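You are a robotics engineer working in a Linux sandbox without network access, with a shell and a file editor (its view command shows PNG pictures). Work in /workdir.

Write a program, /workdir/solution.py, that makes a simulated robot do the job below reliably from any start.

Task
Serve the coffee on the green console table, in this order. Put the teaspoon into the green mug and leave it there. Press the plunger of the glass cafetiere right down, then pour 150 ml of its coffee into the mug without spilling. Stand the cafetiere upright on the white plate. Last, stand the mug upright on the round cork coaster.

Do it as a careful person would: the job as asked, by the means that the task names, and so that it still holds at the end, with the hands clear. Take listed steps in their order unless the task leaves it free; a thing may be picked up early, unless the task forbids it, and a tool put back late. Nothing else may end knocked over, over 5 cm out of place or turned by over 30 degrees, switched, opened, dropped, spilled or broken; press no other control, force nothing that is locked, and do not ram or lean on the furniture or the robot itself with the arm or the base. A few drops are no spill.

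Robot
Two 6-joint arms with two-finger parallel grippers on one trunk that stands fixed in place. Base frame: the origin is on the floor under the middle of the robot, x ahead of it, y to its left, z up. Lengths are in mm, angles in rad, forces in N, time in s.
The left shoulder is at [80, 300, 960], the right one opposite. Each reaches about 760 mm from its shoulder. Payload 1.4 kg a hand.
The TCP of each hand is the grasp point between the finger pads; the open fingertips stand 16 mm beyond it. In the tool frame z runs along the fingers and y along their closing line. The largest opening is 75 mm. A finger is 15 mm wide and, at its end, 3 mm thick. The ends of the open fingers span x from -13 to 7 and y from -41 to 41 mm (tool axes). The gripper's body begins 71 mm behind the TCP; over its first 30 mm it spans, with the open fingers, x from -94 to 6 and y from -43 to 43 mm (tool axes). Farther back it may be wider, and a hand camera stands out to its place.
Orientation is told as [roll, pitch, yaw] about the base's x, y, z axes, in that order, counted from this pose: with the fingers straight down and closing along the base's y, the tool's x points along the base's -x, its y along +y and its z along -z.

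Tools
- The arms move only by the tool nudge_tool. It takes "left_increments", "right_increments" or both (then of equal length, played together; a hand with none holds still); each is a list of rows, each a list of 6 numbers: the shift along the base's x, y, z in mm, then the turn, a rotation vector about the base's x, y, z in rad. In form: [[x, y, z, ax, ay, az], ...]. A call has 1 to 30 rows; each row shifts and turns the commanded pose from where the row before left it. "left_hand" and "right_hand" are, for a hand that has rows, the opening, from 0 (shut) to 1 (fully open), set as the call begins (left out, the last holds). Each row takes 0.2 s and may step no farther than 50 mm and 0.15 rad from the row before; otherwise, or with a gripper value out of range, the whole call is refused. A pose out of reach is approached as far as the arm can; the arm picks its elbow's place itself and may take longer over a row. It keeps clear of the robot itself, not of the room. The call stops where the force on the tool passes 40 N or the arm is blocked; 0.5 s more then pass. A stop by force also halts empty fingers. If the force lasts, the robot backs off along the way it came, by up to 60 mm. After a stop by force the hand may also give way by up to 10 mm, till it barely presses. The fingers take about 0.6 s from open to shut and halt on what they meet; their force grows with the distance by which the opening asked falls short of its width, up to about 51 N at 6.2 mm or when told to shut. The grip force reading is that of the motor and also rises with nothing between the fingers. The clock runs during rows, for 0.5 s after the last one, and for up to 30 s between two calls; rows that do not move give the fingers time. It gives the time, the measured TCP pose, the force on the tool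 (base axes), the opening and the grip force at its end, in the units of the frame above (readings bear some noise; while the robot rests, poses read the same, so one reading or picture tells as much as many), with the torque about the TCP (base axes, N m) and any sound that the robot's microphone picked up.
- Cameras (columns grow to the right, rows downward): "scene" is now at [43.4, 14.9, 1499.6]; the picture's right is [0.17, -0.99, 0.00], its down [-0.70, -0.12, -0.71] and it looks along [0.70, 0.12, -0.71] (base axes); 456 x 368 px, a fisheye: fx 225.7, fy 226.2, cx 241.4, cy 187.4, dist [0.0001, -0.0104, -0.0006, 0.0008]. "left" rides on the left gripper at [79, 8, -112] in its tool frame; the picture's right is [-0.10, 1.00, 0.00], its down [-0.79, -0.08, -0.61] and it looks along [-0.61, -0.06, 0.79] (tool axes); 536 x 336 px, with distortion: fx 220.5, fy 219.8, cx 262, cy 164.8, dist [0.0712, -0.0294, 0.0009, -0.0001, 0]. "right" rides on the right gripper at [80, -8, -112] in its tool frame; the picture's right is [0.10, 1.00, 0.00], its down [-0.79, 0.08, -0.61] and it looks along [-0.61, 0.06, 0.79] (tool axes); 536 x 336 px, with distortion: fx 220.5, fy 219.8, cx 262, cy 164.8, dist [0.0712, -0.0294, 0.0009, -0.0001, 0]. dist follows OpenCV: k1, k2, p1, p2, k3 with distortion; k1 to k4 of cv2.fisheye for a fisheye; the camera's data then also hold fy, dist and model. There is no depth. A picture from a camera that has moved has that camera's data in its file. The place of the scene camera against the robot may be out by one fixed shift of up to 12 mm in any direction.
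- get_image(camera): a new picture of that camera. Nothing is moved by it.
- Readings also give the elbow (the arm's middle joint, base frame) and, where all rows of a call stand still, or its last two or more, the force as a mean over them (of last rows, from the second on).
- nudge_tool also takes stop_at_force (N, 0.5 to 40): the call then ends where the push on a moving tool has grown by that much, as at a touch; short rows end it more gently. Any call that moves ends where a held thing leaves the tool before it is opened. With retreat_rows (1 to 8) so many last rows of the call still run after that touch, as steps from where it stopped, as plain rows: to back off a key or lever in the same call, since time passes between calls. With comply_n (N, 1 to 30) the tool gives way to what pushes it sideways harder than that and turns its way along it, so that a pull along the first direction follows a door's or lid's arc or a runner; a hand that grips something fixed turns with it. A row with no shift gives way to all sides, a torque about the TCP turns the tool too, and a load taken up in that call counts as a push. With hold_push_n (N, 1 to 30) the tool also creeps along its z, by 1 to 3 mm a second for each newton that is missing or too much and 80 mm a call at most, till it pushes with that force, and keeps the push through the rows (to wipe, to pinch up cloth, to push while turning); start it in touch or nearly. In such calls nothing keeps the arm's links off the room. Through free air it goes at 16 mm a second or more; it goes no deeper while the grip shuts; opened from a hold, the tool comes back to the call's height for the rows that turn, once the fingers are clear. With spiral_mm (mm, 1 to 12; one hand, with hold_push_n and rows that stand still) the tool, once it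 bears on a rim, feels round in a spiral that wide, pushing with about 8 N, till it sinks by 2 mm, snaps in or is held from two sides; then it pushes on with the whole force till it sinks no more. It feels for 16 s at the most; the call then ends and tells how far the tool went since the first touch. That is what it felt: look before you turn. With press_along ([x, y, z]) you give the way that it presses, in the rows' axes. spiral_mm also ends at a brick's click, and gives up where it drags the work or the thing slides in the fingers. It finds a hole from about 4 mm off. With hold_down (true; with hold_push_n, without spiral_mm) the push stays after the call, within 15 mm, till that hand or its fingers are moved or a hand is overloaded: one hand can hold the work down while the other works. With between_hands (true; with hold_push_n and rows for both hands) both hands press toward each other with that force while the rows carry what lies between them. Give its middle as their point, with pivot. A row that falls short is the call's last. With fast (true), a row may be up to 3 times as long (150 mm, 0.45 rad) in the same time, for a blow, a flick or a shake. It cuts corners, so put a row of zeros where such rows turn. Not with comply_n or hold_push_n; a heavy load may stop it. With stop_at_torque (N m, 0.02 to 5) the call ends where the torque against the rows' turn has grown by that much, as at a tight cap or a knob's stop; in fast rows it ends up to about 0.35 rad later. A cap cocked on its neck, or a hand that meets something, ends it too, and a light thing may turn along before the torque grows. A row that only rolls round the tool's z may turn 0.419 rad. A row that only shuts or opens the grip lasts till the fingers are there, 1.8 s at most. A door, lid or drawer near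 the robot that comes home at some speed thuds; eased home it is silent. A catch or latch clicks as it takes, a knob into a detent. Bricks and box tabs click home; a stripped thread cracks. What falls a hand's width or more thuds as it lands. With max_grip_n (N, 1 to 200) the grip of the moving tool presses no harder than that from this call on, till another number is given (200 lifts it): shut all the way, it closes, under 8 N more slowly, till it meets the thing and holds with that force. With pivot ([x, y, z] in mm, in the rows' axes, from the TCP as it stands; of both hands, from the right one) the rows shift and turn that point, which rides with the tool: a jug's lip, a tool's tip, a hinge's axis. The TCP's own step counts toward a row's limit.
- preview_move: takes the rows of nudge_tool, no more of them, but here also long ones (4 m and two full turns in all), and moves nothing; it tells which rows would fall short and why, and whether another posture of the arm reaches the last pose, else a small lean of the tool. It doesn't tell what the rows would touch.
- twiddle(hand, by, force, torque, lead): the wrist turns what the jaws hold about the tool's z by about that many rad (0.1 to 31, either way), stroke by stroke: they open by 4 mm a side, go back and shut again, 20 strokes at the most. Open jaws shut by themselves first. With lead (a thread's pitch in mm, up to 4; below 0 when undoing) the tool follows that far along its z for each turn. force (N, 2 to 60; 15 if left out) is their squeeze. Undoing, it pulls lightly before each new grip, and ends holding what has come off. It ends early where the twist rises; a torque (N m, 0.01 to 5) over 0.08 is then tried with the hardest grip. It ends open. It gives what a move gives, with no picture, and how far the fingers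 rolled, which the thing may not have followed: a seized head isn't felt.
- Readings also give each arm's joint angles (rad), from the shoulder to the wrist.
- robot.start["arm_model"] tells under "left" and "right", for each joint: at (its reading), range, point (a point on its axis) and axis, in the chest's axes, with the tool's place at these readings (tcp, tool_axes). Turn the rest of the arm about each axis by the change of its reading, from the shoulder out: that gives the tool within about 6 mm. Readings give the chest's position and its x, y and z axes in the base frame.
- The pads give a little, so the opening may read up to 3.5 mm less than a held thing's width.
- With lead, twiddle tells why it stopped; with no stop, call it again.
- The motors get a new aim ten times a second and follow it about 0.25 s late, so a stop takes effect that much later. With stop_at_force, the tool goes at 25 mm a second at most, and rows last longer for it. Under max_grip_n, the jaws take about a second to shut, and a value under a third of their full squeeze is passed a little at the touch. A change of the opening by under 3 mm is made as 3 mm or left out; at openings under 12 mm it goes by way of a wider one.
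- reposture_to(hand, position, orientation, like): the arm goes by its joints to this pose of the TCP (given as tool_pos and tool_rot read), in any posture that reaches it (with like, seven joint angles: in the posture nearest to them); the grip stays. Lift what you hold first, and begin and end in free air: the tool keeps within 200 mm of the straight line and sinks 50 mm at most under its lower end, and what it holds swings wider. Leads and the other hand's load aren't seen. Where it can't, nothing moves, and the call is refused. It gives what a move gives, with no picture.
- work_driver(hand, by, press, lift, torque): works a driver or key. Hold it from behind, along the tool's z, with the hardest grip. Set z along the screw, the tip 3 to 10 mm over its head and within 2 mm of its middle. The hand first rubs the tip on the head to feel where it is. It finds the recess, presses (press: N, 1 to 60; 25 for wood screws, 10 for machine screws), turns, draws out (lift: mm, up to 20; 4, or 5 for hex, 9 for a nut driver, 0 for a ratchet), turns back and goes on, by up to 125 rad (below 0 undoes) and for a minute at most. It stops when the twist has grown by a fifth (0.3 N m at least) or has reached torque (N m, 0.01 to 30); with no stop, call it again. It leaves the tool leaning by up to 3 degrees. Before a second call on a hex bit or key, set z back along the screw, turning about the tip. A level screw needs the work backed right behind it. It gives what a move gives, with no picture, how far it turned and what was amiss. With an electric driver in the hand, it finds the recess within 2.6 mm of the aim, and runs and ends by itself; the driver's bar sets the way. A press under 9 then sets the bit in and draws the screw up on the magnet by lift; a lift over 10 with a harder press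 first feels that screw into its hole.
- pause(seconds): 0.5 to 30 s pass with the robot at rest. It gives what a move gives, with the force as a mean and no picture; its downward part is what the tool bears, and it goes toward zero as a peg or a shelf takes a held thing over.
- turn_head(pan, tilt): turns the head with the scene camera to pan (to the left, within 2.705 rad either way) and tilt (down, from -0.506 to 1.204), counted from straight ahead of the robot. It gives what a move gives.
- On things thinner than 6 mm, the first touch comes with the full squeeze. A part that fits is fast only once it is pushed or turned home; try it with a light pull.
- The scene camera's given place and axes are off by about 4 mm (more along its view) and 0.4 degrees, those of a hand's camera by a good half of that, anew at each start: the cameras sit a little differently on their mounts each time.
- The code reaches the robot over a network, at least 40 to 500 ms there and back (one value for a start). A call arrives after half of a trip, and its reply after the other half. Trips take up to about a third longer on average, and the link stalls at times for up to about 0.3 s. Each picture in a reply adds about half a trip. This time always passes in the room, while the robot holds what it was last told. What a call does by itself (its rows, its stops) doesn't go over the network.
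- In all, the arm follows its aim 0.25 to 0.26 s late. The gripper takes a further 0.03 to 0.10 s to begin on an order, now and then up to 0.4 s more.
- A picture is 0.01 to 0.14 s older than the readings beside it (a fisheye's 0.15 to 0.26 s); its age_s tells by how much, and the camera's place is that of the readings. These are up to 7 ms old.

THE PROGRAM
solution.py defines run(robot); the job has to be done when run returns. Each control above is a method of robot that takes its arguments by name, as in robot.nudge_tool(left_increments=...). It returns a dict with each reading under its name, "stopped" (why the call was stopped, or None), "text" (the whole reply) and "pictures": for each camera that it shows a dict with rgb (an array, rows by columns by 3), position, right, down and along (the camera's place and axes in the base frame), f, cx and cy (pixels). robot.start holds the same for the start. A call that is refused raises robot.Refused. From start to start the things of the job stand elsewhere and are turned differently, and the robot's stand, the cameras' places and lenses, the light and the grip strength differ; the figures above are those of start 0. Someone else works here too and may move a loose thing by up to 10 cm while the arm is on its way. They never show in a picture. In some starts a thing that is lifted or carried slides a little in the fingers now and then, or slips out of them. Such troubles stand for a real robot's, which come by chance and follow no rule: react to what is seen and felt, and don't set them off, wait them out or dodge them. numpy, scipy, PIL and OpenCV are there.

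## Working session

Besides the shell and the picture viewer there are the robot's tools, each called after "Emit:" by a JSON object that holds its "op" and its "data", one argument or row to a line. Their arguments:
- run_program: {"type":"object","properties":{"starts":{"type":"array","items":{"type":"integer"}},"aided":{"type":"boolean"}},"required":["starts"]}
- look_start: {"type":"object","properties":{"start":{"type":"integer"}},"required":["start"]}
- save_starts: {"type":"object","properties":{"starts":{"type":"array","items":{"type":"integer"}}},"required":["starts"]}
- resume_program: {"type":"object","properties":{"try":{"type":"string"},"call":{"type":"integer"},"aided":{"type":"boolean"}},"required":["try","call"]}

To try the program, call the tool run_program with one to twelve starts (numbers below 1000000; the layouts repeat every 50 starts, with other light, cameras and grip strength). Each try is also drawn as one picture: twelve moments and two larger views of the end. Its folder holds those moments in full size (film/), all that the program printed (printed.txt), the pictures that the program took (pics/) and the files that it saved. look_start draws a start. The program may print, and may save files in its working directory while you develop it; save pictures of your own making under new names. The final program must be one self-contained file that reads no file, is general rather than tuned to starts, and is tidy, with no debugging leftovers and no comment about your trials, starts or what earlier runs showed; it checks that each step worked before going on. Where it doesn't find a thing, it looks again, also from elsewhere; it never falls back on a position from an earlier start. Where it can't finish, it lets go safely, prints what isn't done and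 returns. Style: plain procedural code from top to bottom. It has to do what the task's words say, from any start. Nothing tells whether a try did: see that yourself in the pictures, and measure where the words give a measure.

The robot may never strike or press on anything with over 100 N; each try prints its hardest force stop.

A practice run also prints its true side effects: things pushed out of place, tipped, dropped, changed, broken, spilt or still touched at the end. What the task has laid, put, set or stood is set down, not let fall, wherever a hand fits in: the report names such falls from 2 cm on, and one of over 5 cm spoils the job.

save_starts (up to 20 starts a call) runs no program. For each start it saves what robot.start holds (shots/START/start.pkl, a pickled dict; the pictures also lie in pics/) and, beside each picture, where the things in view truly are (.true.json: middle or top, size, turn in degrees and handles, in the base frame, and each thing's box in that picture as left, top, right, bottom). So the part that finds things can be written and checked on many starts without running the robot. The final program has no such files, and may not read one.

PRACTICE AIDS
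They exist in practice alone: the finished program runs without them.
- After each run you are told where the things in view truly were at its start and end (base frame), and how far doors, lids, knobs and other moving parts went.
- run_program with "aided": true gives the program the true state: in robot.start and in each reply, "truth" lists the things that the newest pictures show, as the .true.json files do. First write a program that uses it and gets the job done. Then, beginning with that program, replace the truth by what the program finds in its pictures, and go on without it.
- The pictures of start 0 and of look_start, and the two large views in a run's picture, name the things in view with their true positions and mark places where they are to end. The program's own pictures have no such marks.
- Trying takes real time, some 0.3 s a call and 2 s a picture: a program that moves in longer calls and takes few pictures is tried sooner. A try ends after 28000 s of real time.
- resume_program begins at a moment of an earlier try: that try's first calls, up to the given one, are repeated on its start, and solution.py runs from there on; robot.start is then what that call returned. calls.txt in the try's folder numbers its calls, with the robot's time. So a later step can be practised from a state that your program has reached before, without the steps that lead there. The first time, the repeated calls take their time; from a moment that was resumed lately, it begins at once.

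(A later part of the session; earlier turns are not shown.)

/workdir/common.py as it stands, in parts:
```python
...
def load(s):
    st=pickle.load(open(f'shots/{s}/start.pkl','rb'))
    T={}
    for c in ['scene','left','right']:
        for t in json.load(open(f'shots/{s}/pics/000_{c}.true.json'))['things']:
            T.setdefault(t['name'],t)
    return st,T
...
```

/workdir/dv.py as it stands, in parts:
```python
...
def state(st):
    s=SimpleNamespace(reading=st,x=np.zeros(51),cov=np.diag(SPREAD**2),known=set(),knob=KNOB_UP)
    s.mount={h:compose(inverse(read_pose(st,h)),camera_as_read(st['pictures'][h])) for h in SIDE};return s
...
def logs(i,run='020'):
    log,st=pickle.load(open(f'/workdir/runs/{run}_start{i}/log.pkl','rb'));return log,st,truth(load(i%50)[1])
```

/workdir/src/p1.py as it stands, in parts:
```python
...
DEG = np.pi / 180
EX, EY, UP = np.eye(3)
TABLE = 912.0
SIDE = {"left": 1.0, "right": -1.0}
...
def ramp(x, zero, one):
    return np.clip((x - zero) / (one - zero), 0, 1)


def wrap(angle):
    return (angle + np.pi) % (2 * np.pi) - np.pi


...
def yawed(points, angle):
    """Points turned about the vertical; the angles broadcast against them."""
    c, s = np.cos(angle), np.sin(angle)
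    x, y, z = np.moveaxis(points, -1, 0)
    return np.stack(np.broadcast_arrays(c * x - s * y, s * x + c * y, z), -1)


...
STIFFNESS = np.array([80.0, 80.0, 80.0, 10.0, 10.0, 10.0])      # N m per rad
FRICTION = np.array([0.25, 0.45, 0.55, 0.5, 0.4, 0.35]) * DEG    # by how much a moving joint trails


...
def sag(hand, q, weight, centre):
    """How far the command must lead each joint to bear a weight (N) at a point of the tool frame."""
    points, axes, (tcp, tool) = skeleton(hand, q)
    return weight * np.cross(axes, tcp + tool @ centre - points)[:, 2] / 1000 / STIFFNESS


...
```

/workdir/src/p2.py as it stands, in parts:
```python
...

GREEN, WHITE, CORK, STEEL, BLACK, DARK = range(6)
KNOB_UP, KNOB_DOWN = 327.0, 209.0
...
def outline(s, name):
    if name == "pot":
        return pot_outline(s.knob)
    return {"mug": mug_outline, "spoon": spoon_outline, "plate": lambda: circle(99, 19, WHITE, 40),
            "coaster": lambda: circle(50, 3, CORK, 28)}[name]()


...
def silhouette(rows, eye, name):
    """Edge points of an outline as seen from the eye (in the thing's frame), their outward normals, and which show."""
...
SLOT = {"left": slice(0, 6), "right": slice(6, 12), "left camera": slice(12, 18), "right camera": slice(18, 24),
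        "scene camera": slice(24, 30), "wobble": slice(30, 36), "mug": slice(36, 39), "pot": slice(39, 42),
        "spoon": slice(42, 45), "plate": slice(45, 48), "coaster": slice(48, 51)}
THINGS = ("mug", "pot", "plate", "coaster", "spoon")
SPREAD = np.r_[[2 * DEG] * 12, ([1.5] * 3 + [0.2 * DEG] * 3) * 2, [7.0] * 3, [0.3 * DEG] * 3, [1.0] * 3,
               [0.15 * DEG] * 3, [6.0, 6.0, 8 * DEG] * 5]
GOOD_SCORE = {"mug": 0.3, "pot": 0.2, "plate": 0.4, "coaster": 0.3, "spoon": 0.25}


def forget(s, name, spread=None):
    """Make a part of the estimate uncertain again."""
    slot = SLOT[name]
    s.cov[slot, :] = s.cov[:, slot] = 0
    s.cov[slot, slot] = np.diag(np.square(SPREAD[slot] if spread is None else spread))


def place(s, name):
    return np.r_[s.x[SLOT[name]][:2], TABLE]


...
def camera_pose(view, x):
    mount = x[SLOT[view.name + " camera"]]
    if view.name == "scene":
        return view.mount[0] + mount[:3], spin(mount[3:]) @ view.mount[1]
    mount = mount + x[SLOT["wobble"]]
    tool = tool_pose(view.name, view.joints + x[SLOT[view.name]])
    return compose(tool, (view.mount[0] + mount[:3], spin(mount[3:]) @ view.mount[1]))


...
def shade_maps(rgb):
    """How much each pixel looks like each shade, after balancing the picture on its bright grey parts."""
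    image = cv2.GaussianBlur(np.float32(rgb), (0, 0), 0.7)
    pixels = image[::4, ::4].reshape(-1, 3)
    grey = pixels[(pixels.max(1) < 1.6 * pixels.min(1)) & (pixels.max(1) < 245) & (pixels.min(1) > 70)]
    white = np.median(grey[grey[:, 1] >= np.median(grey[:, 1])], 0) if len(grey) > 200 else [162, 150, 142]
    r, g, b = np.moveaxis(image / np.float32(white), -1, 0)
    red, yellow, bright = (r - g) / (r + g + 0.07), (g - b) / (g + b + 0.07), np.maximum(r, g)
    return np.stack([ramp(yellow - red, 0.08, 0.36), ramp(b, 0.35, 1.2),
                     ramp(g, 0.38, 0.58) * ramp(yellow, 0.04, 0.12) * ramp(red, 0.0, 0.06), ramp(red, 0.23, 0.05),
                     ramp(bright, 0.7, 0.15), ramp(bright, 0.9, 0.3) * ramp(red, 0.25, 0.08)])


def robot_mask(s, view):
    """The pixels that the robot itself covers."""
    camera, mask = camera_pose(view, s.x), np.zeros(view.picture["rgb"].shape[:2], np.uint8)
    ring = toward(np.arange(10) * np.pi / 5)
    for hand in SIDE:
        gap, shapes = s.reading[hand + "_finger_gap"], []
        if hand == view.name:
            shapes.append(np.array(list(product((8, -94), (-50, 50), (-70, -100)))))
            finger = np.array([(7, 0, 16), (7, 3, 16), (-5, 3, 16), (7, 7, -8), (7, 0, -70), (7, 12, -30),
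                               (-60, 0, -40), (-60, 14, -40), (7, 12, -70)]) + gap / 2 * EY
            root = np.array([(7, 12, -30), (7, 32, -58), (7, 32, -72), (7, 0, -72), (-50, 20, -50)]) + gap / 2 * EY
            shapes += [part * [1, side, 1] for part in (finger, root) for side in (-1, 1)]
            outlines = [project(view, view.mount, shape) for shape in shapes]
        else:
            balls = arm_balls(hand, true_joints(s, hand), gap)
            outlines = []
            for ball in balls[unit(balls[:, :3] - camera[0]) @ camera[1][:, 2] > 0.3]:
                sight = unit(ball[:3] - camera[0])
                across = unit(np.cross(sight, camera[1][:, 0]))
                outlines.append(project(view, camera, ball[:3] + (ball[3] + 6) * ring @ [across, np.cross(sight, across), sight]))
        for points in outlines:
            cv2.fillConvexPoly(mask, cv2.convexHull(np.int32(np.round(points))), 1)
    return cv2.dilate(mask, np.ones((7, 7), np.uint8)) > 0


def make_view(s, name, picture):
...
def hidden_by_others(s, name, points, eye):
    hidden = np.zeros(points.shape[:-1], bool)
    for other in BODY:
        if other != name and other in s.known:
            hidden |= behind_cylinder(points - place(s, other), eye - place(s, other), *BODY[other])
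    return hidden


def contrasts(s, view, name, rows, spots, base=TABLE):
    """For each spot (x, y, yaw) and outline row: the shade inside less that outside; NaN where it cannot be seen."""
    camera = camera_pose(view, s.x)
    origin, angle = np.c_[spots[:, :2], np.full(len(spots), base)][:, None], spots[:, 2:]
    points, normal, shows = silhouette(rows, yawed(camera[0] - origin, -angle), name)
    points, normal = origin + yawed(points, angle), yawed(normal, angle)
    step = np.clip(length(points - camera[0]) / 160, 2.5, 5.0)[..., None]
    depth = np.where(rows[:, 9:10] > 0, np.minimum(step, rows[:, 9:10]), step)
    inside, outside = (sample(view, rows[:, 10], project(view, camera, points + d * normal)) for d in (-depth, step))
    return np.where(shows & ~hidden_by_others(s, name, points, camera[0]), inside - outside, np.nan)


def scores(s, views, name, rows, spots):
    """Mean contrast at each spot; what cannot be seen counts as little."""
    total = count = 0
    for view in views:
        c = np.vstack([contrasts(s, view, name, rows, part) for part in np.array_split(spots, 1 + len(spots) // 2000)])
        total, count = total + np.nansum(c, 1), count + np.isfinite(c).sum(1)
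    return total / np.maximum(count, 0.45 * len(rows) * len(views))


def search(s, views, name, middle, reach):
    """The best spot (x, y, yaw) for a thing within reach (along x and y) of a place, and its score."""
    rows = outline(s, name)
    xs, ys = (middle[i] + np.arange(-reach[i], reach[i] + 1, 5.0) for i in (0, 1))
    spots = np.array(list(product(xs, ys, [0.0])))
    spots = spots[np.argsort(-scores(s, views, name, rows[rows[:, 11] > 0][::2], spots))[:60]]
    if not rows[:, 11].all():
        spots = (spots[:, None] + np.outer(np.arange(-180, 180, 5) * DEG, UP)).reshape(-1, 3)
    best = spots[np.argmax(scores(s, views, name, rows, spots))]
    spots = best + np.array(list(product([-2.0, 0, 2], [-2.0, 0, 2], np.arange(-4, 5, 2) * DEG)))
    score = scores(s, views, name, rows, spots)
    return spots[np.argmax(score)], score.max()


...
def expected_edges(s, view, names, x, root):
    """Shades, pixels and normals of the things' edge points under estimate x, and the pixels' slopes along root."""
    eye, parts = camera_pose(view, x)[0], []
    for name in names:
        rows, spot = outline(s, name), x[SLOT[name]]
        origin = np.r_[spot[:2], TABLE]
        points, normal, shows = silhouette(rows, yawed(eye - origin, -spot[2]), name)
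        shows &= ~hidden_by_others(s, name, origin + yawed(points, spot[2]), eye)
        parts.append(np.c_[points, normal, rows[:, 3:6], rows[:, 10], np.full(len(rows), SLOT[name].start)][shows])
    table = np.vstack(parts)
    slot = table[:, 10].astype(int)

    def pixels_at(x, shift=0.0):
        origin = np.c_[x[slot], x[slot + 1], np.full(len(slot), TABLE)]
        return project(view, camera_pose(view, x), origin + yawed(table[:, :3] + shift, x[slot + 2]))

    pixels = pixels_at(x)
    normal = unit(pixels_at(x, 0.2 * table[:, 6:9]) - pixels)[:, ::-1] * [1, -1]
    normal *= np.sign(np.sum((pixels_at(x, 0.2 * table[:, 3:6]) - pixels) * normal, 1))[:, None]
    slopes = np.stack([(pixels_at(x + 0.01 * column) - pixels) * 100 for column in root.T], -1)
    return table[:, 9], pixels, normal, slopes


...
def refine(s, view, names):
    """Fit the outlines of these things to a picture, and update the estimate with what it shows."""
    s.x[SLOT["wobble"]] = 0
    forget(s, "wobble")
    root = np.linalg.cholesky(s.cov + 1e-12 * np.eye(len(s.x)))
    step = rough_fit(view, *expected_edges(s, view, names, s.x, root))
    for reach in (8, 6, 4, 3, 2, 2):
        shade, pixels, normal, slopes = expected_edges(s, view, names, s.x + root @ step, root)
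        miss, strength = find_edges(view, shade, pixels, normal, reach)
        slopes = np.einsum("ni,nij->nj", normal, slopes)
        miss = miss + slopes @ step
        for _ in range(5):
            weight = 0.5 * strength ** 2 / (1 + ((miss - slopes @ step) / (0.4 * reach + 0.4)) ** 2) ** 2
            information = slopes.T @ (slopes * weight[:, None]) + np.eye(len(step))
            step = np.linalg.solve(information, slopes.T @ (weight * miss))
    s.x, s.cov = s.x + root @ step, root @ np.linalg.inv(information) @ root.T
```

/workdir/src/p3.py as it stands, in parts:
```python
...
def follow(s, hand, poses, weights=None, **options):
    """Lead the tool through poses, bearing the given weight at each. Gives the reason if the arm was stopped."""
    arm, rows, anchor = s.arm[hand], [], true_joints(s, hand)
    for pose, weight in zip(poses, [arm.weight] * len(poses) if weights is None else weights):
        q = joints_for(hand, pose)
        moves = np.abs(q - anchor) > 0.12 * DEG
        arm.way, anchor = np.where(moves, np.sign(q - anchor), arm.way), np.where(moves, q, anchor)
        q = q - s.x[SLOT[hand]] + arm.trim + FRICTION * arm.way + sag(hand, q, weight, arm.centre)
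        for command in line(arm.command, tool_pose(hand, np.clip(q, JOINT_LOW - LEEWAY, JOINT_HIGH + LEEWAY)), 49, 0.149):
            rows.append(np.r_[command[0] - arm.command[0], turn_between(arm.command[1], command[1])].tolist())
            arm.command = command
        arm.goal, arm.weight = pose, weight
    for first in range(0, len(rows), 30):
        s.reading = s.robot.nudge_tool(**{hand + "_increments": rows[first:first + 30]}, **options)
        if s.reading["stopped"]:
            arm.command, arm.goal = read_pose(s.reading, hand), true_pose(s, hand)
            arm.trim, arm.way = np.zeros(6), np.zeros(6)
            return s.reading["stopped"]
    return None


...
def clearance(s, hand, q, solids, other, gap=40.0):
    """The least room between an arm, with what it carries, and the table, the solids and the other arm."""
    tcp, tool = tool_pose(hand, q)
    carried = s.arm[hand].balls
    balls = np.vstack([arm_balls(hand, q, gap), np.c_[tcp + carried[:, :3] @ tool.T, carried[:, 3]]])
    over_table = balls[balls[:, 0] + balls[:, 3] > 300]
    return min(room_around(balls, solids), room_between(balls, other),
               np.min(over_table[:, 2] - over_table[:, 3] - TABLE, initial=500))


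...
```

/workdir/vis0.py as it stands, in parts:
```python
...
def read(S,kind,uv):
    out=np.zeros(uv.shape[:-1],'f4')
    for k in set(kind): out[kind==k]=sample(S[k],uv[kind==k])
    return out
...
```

View /workdir/v/a.png

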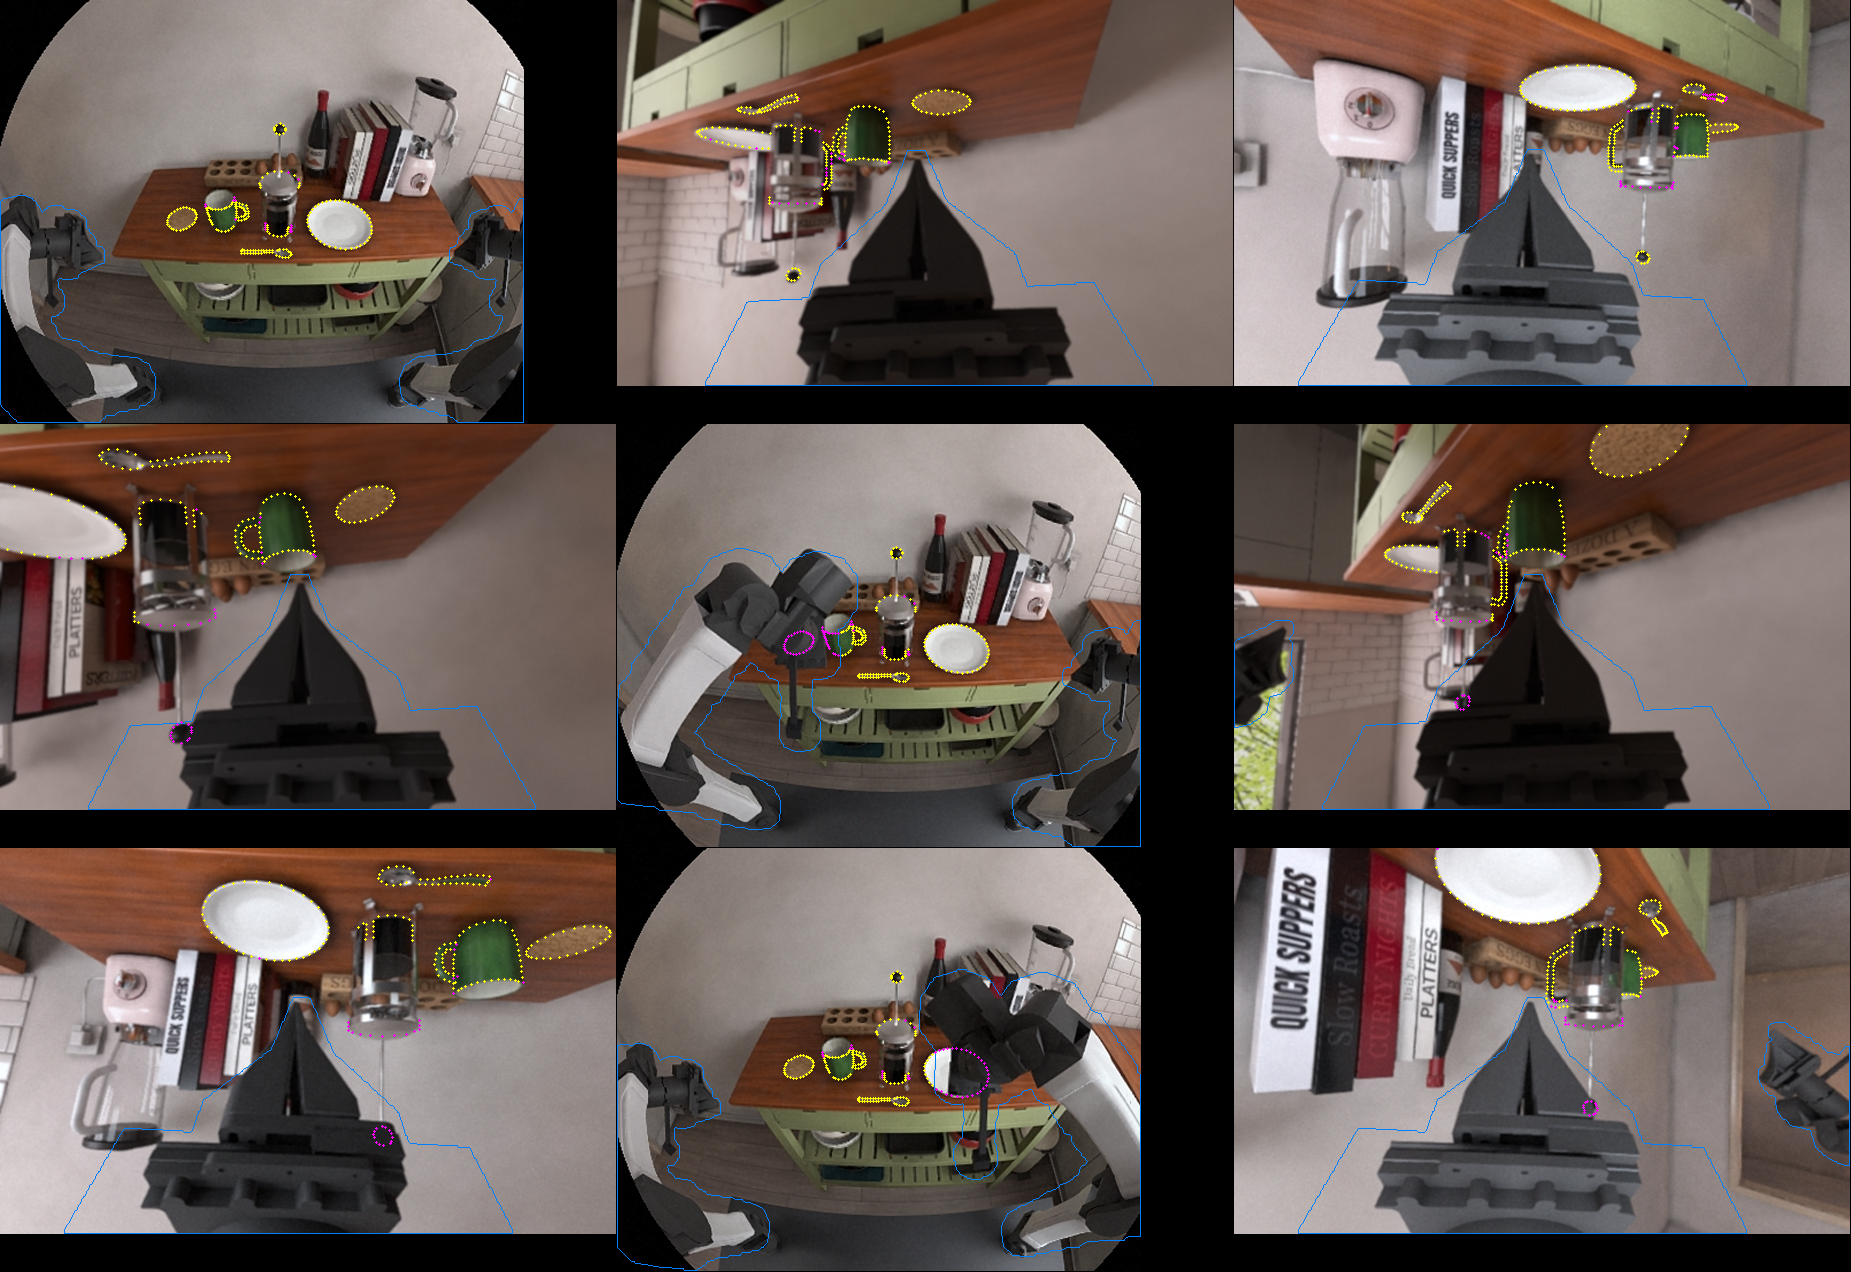

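```bash
cd /workdir; python - <<'E'
import re
p=open('src/p2.py').read()
p=p.replace('''def scores(s, views, name, rows, spots):
    """Mean contrast at each spot; what cannot be seen counts as little."""
    total = count = 0
    for view in views:
        c = np.vstack([contrasts(s, view, name, rows, part) for part in np.array_split(spots, 1 + len(spots) // 2000)])
        total, count = total + np.nansum(c, 1), count + np.isfinite(c).sum(1)
    return total / np.maximum(count, 0.45 * len(rows) * len(views))
''','''def scores(s, views, name, rows, spots):
    """The evidence for a thing at each spot: edges that show count for it, edges that are missing against it."""
    parts = np.array_split(spots, 1 + len(spots) // 2000)
    return sum(np.concatenate([np.nansum(contrasts(s, view, name, rows, part) - 0.15, 1) for part in parts])
               for view in views)


def support(s, views, name, spot):
    """The mean contrast of a thing's outline at a spot; it is low as well where little of it can be seen."""
    rows = outline(s, name)
    found = np.hstack([contrasts(s, view, name, rows, spot[None]) for view in views])
    return np.nansum(found) / max(np.isfinite(found).sum(), 0.25 * len(rows))
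''')
p=p.replace('''    score = scores(s, views, name, rows, spots)
    return spots[np.argmax(score)], score.max()
''','''    return spots[np.argmax(scores(s, views, name, rows, spots))]
''').replace('''within reach (along x and y) of a place, and its score."""''','''within reach (along x and y) of a place."""''')
p=p.replace('''    return np.stack([ramp(yellow - red, 0.08, 0.36), ramp(b, 0.35, 1.2),
                     ramp(g, 0.38, 0.58) * ramp(yellow, 0.04, 0.12) * ramp(red, 0.0, 0.06), ramp(red, 0.23, 0.05),
                     ramp(bright, 0.7, 0.15), ramp(bright, 0.9, 0.3) * ramp(red, 0.25, 0.08)])''','''    green = ramp(yellow - red, 0.08, 0.36)
    return np.stack([green, ramp(b, 0.35, 1.2), ramp(g, 0.38, 0.58) * ramp(yellow, 0.04, 0.12) * ramp(red, 0.0, 0.06),
                     ramp(red, 0.23, 0.05) * ramp(bright, 0.1, 0.3) * (1 - green), ramp(bright, 0.7, 0.15) * (1 - green),
                     ramp(bright, 0.9, 0.3) * ramp(red, 0.25, 0.08) * (1 - green)])''')
p=p.replace("list(product((8, -94), (-50, 50), (-70, -100)))","list(product((8, -94), (-45, 45), (-70, -100)))")
open('src/p2.py','w').write(p)
E
cat > t.py <<'E'
from dv import *
for i in(1,4,10,14,21,31,40,43):
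    log,st,tr=logs(i);s=state(st);s.reading=log[0][2];t0=time.time();V=[make_view(s,c,pic) for c,pic,r in log[:3]]
    def rep(tag):
        E={k:s.x[SLOT[k]]-tr[k] for k in s.known};m=np.median([e[:2] for e in E.values()],0)
        print(i,tag,m.round(),' '.join('%s %4.0f%4.0f%4.0f %s|'%(k[:3],*(E[k][:2]-m),wrap(E[k][2])/DEG*(k not in('plate','coaster')),'/'.join('%2.0f'%(99*support(s,[v],k,s.x[SLOT[k]])) for v in V)) for k in THINGS if k in E),round(time.time()-t0,1))
    for k in('mug','plate','coaster'): s.x[SLOT[k]]=search(s,V[:1],k,(540,0),(200,520));s.known.add(k)
    for v in V: refine(s,v,sorted(s.known))
    for k in('pot','spoon','mug'): s.x[SLOT[k]]=search(s,V,k,(540,0),(200,520));s.known.add(k);forget(s,k)
    for v in V: refine(s,v,sorted(s.known))
    rep('a');x1=s.x.copy()
    for c,pic,r in log[3:]:
        s.reading=r;refine(s,make_view(s,c,pic),THINGS)
    rep('b');print('    ',(x1[:12]/DEG).round(1),'\n    ',(s.x[:12]/DEG).round(1))
E
python t.py
```

```text
1 a [12.  0.] mug   -1   0   2 58/49/79| pot    1  -2  -0 38/52/32| pla    1  -1   0 77/68/84| coa   -0   1  -0 90/91/45| spo    0   1   2 63/82/35| 8.7
1 b [6. 2.] mug   -1  -1   2 58/54/64| pot    0  -2  -1 38/51/31| pla   -2   0   0 83/62/72| coa    1   0  -0 90/88/59| spo    0   0   1 64/78/40| 9.4
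     [-0.   0.3 -0.4 -0.5  0.5  0.8  0.2  3.5 -0.5 -1.8 -2.2  2.2] 
     [ 0.8  1.5 -1.9  1.9  0.7  3.4 -0.2  1.5 -0.8  1.1 -0.8  1.9]
4 a [ 5. 10.] mug   -1  -1   1 64/49/50| pot    2  -1   1 45/36/35| pla   -0   0   0 84/56/82| coa    0   2   0 74/83/70| spo    0   1   2 66/64/44| 8.2
4 b [ 2. 10.] mug   -3  -1   1 63/46/35| pot    1  -0   0 45/35/27| pla    0   1   0 83/54/63| coa   -2   3   0 73/79/51| spo    0   0   2 67/46/41| 9.2
     [ 0.   1.9  0.7  0.9 -2.6 -2.3  1.2 -0.3 -0.4  0.8 -0.6  1.8] 
     [ 0.6  1.3 -0.3  3.5 -3.3 -1.4  1.2  0.9 -1.1  1.  -0.4  1.1]
10 a [6. 6.] mug   -0   1  -3 61/54/ 0| pot    0  -4  -1 38/42/44| pla    2   1   0 76/63/90| coa   -0   0   0 91/85/74| spo    1  -1   2 60/30/38| 9.7
10 b [0. 6.] mug   -1   1  -2 61/53/ 0| pot    0  -4  -2 39/44/45| pla    1   0   0 76/61/81| coa   -0   1   0 91/73/70| spo    2  -1   1 61/29/39| 10.6
     [-1.   1.  -0.   0.3 -1.6  2.4  2.3  0.5  0.9 -1.   0.6  0.8] 
     [ 0.4  0.7 -0.2  2.6 -1.6  4.6  0.7  0.9  0.3  1.8  0.2 -2.1]
14 a [14. -1.] mug   -2   0  -0 54/41/78| pot    0  -0   2 27/43/39| pla   -0  -0   0 87/73/87| coa    0   0   0 81/90/62| spo    0   1   2 62/70/42| 7.6
14 b [11. -1.] mug   -2   0  -1 54/37/77| pot    0  -1   1 28/39/40| pla   -2  -1   0 87/68/83| coa    1   1   0 82/87/70| spo    0   1   1 65/61/43| 8.6
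     [ 1.1  0.4 -1.8 -0.5  3.  -0.5  2.1  1.5 -1.2 -2.7  2.   1.1] 
     [ 1.1  1.8 -2.8  0.5  2.9  0.8  0.7  0.9 -1.2 -0.8  1.8 -0.5]
21 a [-2.  1.] mug   -2  -2   0 57/42/54| pot   -1   0   0 34/18/38| pla    0   3   0 87/61/87| coa    0  -1  -0 90/95/60| spo    2   2  -2 62/72/50| 9.7
21 b [-6. -2.] mug   -1  -2  -0 57/38/50| pot    0   0  -0 33/16/38| pla   -1   3   0 87/62/73| coa    3  -2  -0 89/89/59| spo    3   2  -1 62/62/49| 10.7
     [ 0.2  0.3 -0.7  1.1 -0.3  1.9  3.1  0.4 -0.2  0.3  2.1  2.5] 
     [-0.6 -0.1 -0.1  0.3 -0.2  1.3  0.8  0.1  0.1  1.9  1.3  0.2]
31 a [-5. -2.] mug   -4   0  -3 48/60/23| pot    2   2   1 34/48/40| pla    0   4  -0 84/59/92| coa   -2  -2   0 72/87/65| spo    1  -0   2 63/85/37| 9.1
31 b [-3. -1.] mug   -4  -1  -4 48/51/18| pot    3   0   1 35/42/34| pla    0   1  -0 83/56/79| coa   -1  -3   0 73/79/43| spo    1   0   2 66/68/23| 9.7
     [ 0.6 -0.3 -0.2  2.7  0.6 -1.8 -0.2 -0.8  0.8 -0.4 -2.  -1.7] 
     [-0.2  0.7 -1.   2.   0.2 -2.5 -0.4  0.1 -0.2  0.3 -2.  -2.2]
40 a [ 8. -5.] mug   -1  -0  -0 70/65/79| pot    0   0  -0 40/53/31| pla   -2   2   0 86/78/89| coa    2  -1   0 47/80/-2| spo    0   1   0 63/76/18| 8.0
40 b [ 3. -6.] mug   -0   0  -1 70/65/75| pot    0  -1  -2 40/49/30| pla   -5   3   0 86/78/85| coa    3  -2   0 49/80/-1| spo    0   2  -0 63/75/22| 8.9
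     [-1.2 -0.1  0.1 -0.1 -1.7 -1.3  1.9  2.2 -0.1 -0.9 -0.6  1.3] 
     [-1.4  1.  -0.9  0.8 -2.  -0.2 -0.6  0.9  0.2  2.2 -0.6 -1.4]
43 a [-2. -0.] mug   -0  -0  -2 59/62/87| pot    0   2  -1 48/47/24| pla   -1   3   0 87/59/95| coa    1  -1  -0 55/88/48| spo    2   0   0 68/51/35| 8.7
43 b [-3.  1.] mug    0   0  -1 58/60/81| pot   -0   0  -1 49/45/17| pla   -3   1   0 86/57/91| coa    2  -3  -0 58/86/44| spo    0  -1  -0 68/50/32| 9.6
     [-0.5 -0.6 -0.4  0.8 -0.6  1.6  0.1  0.3  0.2  1.9 -1.8  2.3] 
     [-0.1  0.4 -0.6  0.9  0.2  2.8 -0.6  0.5  0.1  2.7 -1.8  1.5]
```

```bash
cd /workdir
python - <<'E'
p=open('src/p2.py').read()
p=p.replace('''        "scene camera": slice(24, 30), "wobble": slice(30, 36), "mug": slice(36, 39), "pot": slice(39, 42),
        "spoon": slice(42, 45), "plate": slice(45, 48), "coaster": slice(48, 51)}''','''        "scene camera": slice(24, 30), "mug": slice(30, 33), "pot": slice(33, 36), "spoon": slice(36, 39),
        "plate": slice(39, 42), "coaster": slice(42, 45)}''')
p=p.replace('''[7.0] * 3, [0.3 * DEG] * 3, [1.0] * 3,
               [0.15 * DEG] * 3, [6.0, 6.0, 8 * DEG] * 5]
GOOD_SCORE = {"mug": 0.3, "pot": 0.2, "plate": 0.4, "coaster": 0.3, "spoon": 0.25}''','''[7.0] * 3, [0.3 * DEG] * 3,
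               [6.0, 6.0, 8 * DEG] * 5]
DRIFT = np.r_[[0.2 * DEG] * 12, [0.0] * 12, [0.5] * 3, [0.0] * 3, [0.4, 0.4, 0.5 * DEG] * 5]     # from picture to picture
ENOUGH_SUPPORT = {"mug": 0.3, "pot": 0.17, "plate": 0.4, "coaster": 0.25, "spoon": 0.3}''')
p=p.replace('''    mount = mount + x[SLOT["wobble"]]
''','')
p=p.replace('''    s.x[SLOT["wobble"]] = 0
    forget(s, "wobble")
    root = np.linalg.cholesky(s.cov + 1e-12 * np.eye(len(s.x)))
''','''    drift = DRIFT.copy()
    for hand in SIDE:
        drift[SLOT[hand]] *= hand == view.name
    root = np.linalg.cholesky(s.cov + np.diag(drift ** 2 + 1e-12))
''')
p=p.replace('''def place(s, name):
    return np.r_[s.x[SLOT[name]][:2], TABLE]
''','''def place(s, name):
    return np.r_[s.x[SLOT[name]][:2], s.base[name]]
''')
p=p.replace("def contrasts(s, view, name, rows, spots, base=TABLE):","def contrasts(s, view, name, rows, spots):").replace("np.full(len(spots), base)","np.full(len(spots), s.base[name])")
p=p.replace("origin = np.r_[spot[:2], TABLE]\n        points, normal, shows = silhouette(rows, yawed(eye - origin, -spot[2]), name)\n        shows &= ~hidden_by_others(s, name, origin + yawed(points, spot[2]), eye)\n        parts.append(np.c_[points, normal,","origin = np.r_[spot[:2], s.base[name]]\n        points, normal, shows = silhouette(rows, yawed(eye - origin, -spot[2]), name)\n        shows &= ~hidden_by_others(s, name, origin + yawed(points, spot[2]), eye)\n        parts.append(np.c_[points + origin[2] * UP, normal,")
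p=p.replace("origin = np.c_[x[slot], x[slot + 1], np.full(len(slot), TABLE)]","origin = np.c_[x[slot], x[slot + 1], np.zeros(len(slot))]")
p=p.replace("GREEN, WHITE, CORK, STEEL, BLACK, DARK = range(6)","GREEN, WHITE, CORK, STEEL, BLACK, DARK, WOOD = range(7)")
p=p.replace("ramp(bright, 0.9, 0.3) * ramp(red, 0.25, 0.08) * (1 - green)])","ramp(bright, 0.9, 0.3) * ramp(red, 0.25, 0.08) * (1 - green), ramp(red, 0.12, 0.19)])")
open('src/p2.py','w').write(p)
p=open('src/p3.py').read()
p=p.replace('''        q = q - s.x[SLOT[hand]] + arm.trim + FRICTION * arm.way + sag(hand, q, weight, arm.centre)
''','''        lead = sag(hand, q, weight, arm.centre)
        q = q - s.x[SLOT[hand]] + arm.trim + lead + (FRICTION + LOAD_FRICTION * np.abs(lead)) * arm.way
''')
p=p.replace('''    over_table = balls[balls[:, 0] + balls[:, 3] > 300]
''','''    over_table = balls[(balls[:, 0] + balls[:, 3] > 300) & (balls[:, 3] > 10)]      # the fingertips may touch it
''')
open('src/p3.py','w').write(p)
p=open('src/p1.py').read()
p=p.replace('''by how much a moving joint trails
''','''by how much a moving joint trails,
LOAD_FRICTION = 0.08                                             # and its share of what a load bends it
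''')
open('src/p1.py','w').write(p)
p=open('dv.py').read()
p=p.replace("np.zeros(51)","np.zeros(45)").replace("(51,1)","(45,1)").replace("knob=KNOB_UP)","knob=KNOB_UP,base=dict.fromkeys(THINGS,TABLE),spoon_in_mug=False)")
open('dv.py','w').write(p)
E
python t.py | grep ' b ' | cut -c1-170
cat > t2.py <<'E'
import pickle
from dv import *
L=pickle.load(open('runs/019_start0/log.pkl','rb'));prev={}
for h,qc,q,F,T,l,t in L:
    if l[0]>5:
        g=sag(h,q,l[0],l[1]);print(((qc-q-g)/DEG).round(1),((q-prev[h])/DEG).round(1),(g/DEG).round(1))
    prev[h]=q
E
python t2.py | awk 'NR<9 || NR%3==0'
```

```text
1 b [6. 2.] mug   -0  -1   2 59/46/59| pot    0  -2  -1 38/54/31| pla   -2   0   0 83/67/61| coa    1   0  -0 89/90/55| spo    0   1   1 65/81/41| 7.6
4 b [ 3. 10.] mug   -3  -1   1 64/44/33| pot    0  -1   0 45/34/25| pla    0   1   0 83/58/60| coa   -2   3   0 73/64/49| spo    0   0   2 67/62/41| 8.9
10 b [-0.  5.] mug   -0   1  -2 61/49/ 0| pot    0  -4  -2 39/41/44| pla    1  -0   0 76/64/60| coa   -0   1   0 91/68/68| spo    2   0   1 61/32/38| 8.6
14 b [11. -1.] mug   -1   0  -1 54/37/76| pot    0  -1   1 28/36/40| pla   -2  -0   0 87/59/80| coa    1   1   0 82/84/73| spo    0   1   1 65/58/45| 10.1
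21 b [-6. -1.] mug   -1  -2  -0 57/42/50| pot    0   0  -1 33/15/38| pla   -2   3   0 87/57/70| coa    3  -1  -0 90/77/47| spo    3   2  -1 61/70/41| 10.8
31 b [-2. -1.] mug   -4  -1  -4 48/49/17| pot    2   0   1 35/41/34| pla    0   1  -0 82/50/71| coa   -1  -3   0 73/80/40| spo    1   0   2 66/59/21| 10.6
40 b [ 3. -6.] mug   -0   0  -1 69/60/74| pot    0  -1  -2 40/43/29| pla   -5   3   0 86/65/83| coa    3  -2   0 48/71/-1| spo    1   2  -0 63/80/25| 10.5
43 b [-3.  1.] mug    0   0  -1 59/62/79| pot   -1   0  -1 49/45/15| pla   -3   2   0 86/60/83| coa    2  -3  -0 58/88/42| spo    0  -1  -0 67/50/31| 9.9
[-0.1 -0.6 -0.5  0.9  0.2 -1. ] [-0.1 -0.3 -2.6  3.6  0.   0.2] [  0.   -3.5  -2.9 -11.2   0.2   4.1]
[ 0.1 -1.1  0.6 -1.6 -0.2 -0.5] [  0.6 -16.   19.6  -2.9  -0.9  -0.7] [  0.   -3.   -2.8 -11.1   0.1   4. ]
[ 0.2  0.6 -1.2 -0.5  0.8 -0.2] [ 11.8  11.  -23.   16.5  15.9 -12. ] [ 0.  -3.2 -2.7 -9.4  1.5  2.9]
[ 0.2  0.3 -0.6 -1.4  0.5  0.1] [  2.2   3.6 -10.    7.3   8.1 -18.3] [ 0.  -3.1 -2.5 -7.5  2.3  1.3]
[ 0.1  0.3 -0.6 -2.   0.5  0.2] [  2.3   4.6  -8.    2.2   6.1 -15.4] [ 0.  -3.  -2.3 -6.   2.8  0. ]
[ 0.1  0.3 -0.6 -2.   0.5  0.2] [0. 0. 0. 0. 0. 0.] [ 0.  -3.  -2.3 -6.   2.8  0. ]
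[ 0.2  0.2 -0.6 -1.3  0.8  0.6] [ 0.2 -0.1  0.  -2.1  1.  -0.5] [ 0.  -3.  -2.3 -6.1  2.6  0.1]
[ 0.2  0.7 -1.1 -1.2  0.4  0.7] [ 0.5  0.5 -1.1 -0.3  1.6 -3.4] [ 0.  -3.  -2.3 -5.8  2.7 -0.1]
[ 0.1  0.6 -1.2 -1.3  0.5  0.1] [ 0.3  0.7 -0.6  0.   0.5 -1.2] [ 0.  -3.  -2.3 -5.7  2.7 -0.2]
[ 0.2  0.5 -0.4 -1.9  0.2  0.3] [ 0.2  0.8 -1.6  0.1  0.7 -1.8] [ 0.  -3.  -2.2 -5.2  2.7 -0.6]
[ 0.2  0.8 -0.  -1.7  0.  -0.3] [ 0.2  0.8 -1.4  0.   0.7 -1.6] [ 0.  -3.  -2.2 -4.9  2.5 -0.9]
[ 0.2  1.  -0.1 -0.1 -0.3  1. ] [ 0.2  0.5 -1.1 -0.8  0.5 -2.3] [ 0.  -3.  -2.1 -4.5  2.1 -1.2]
```

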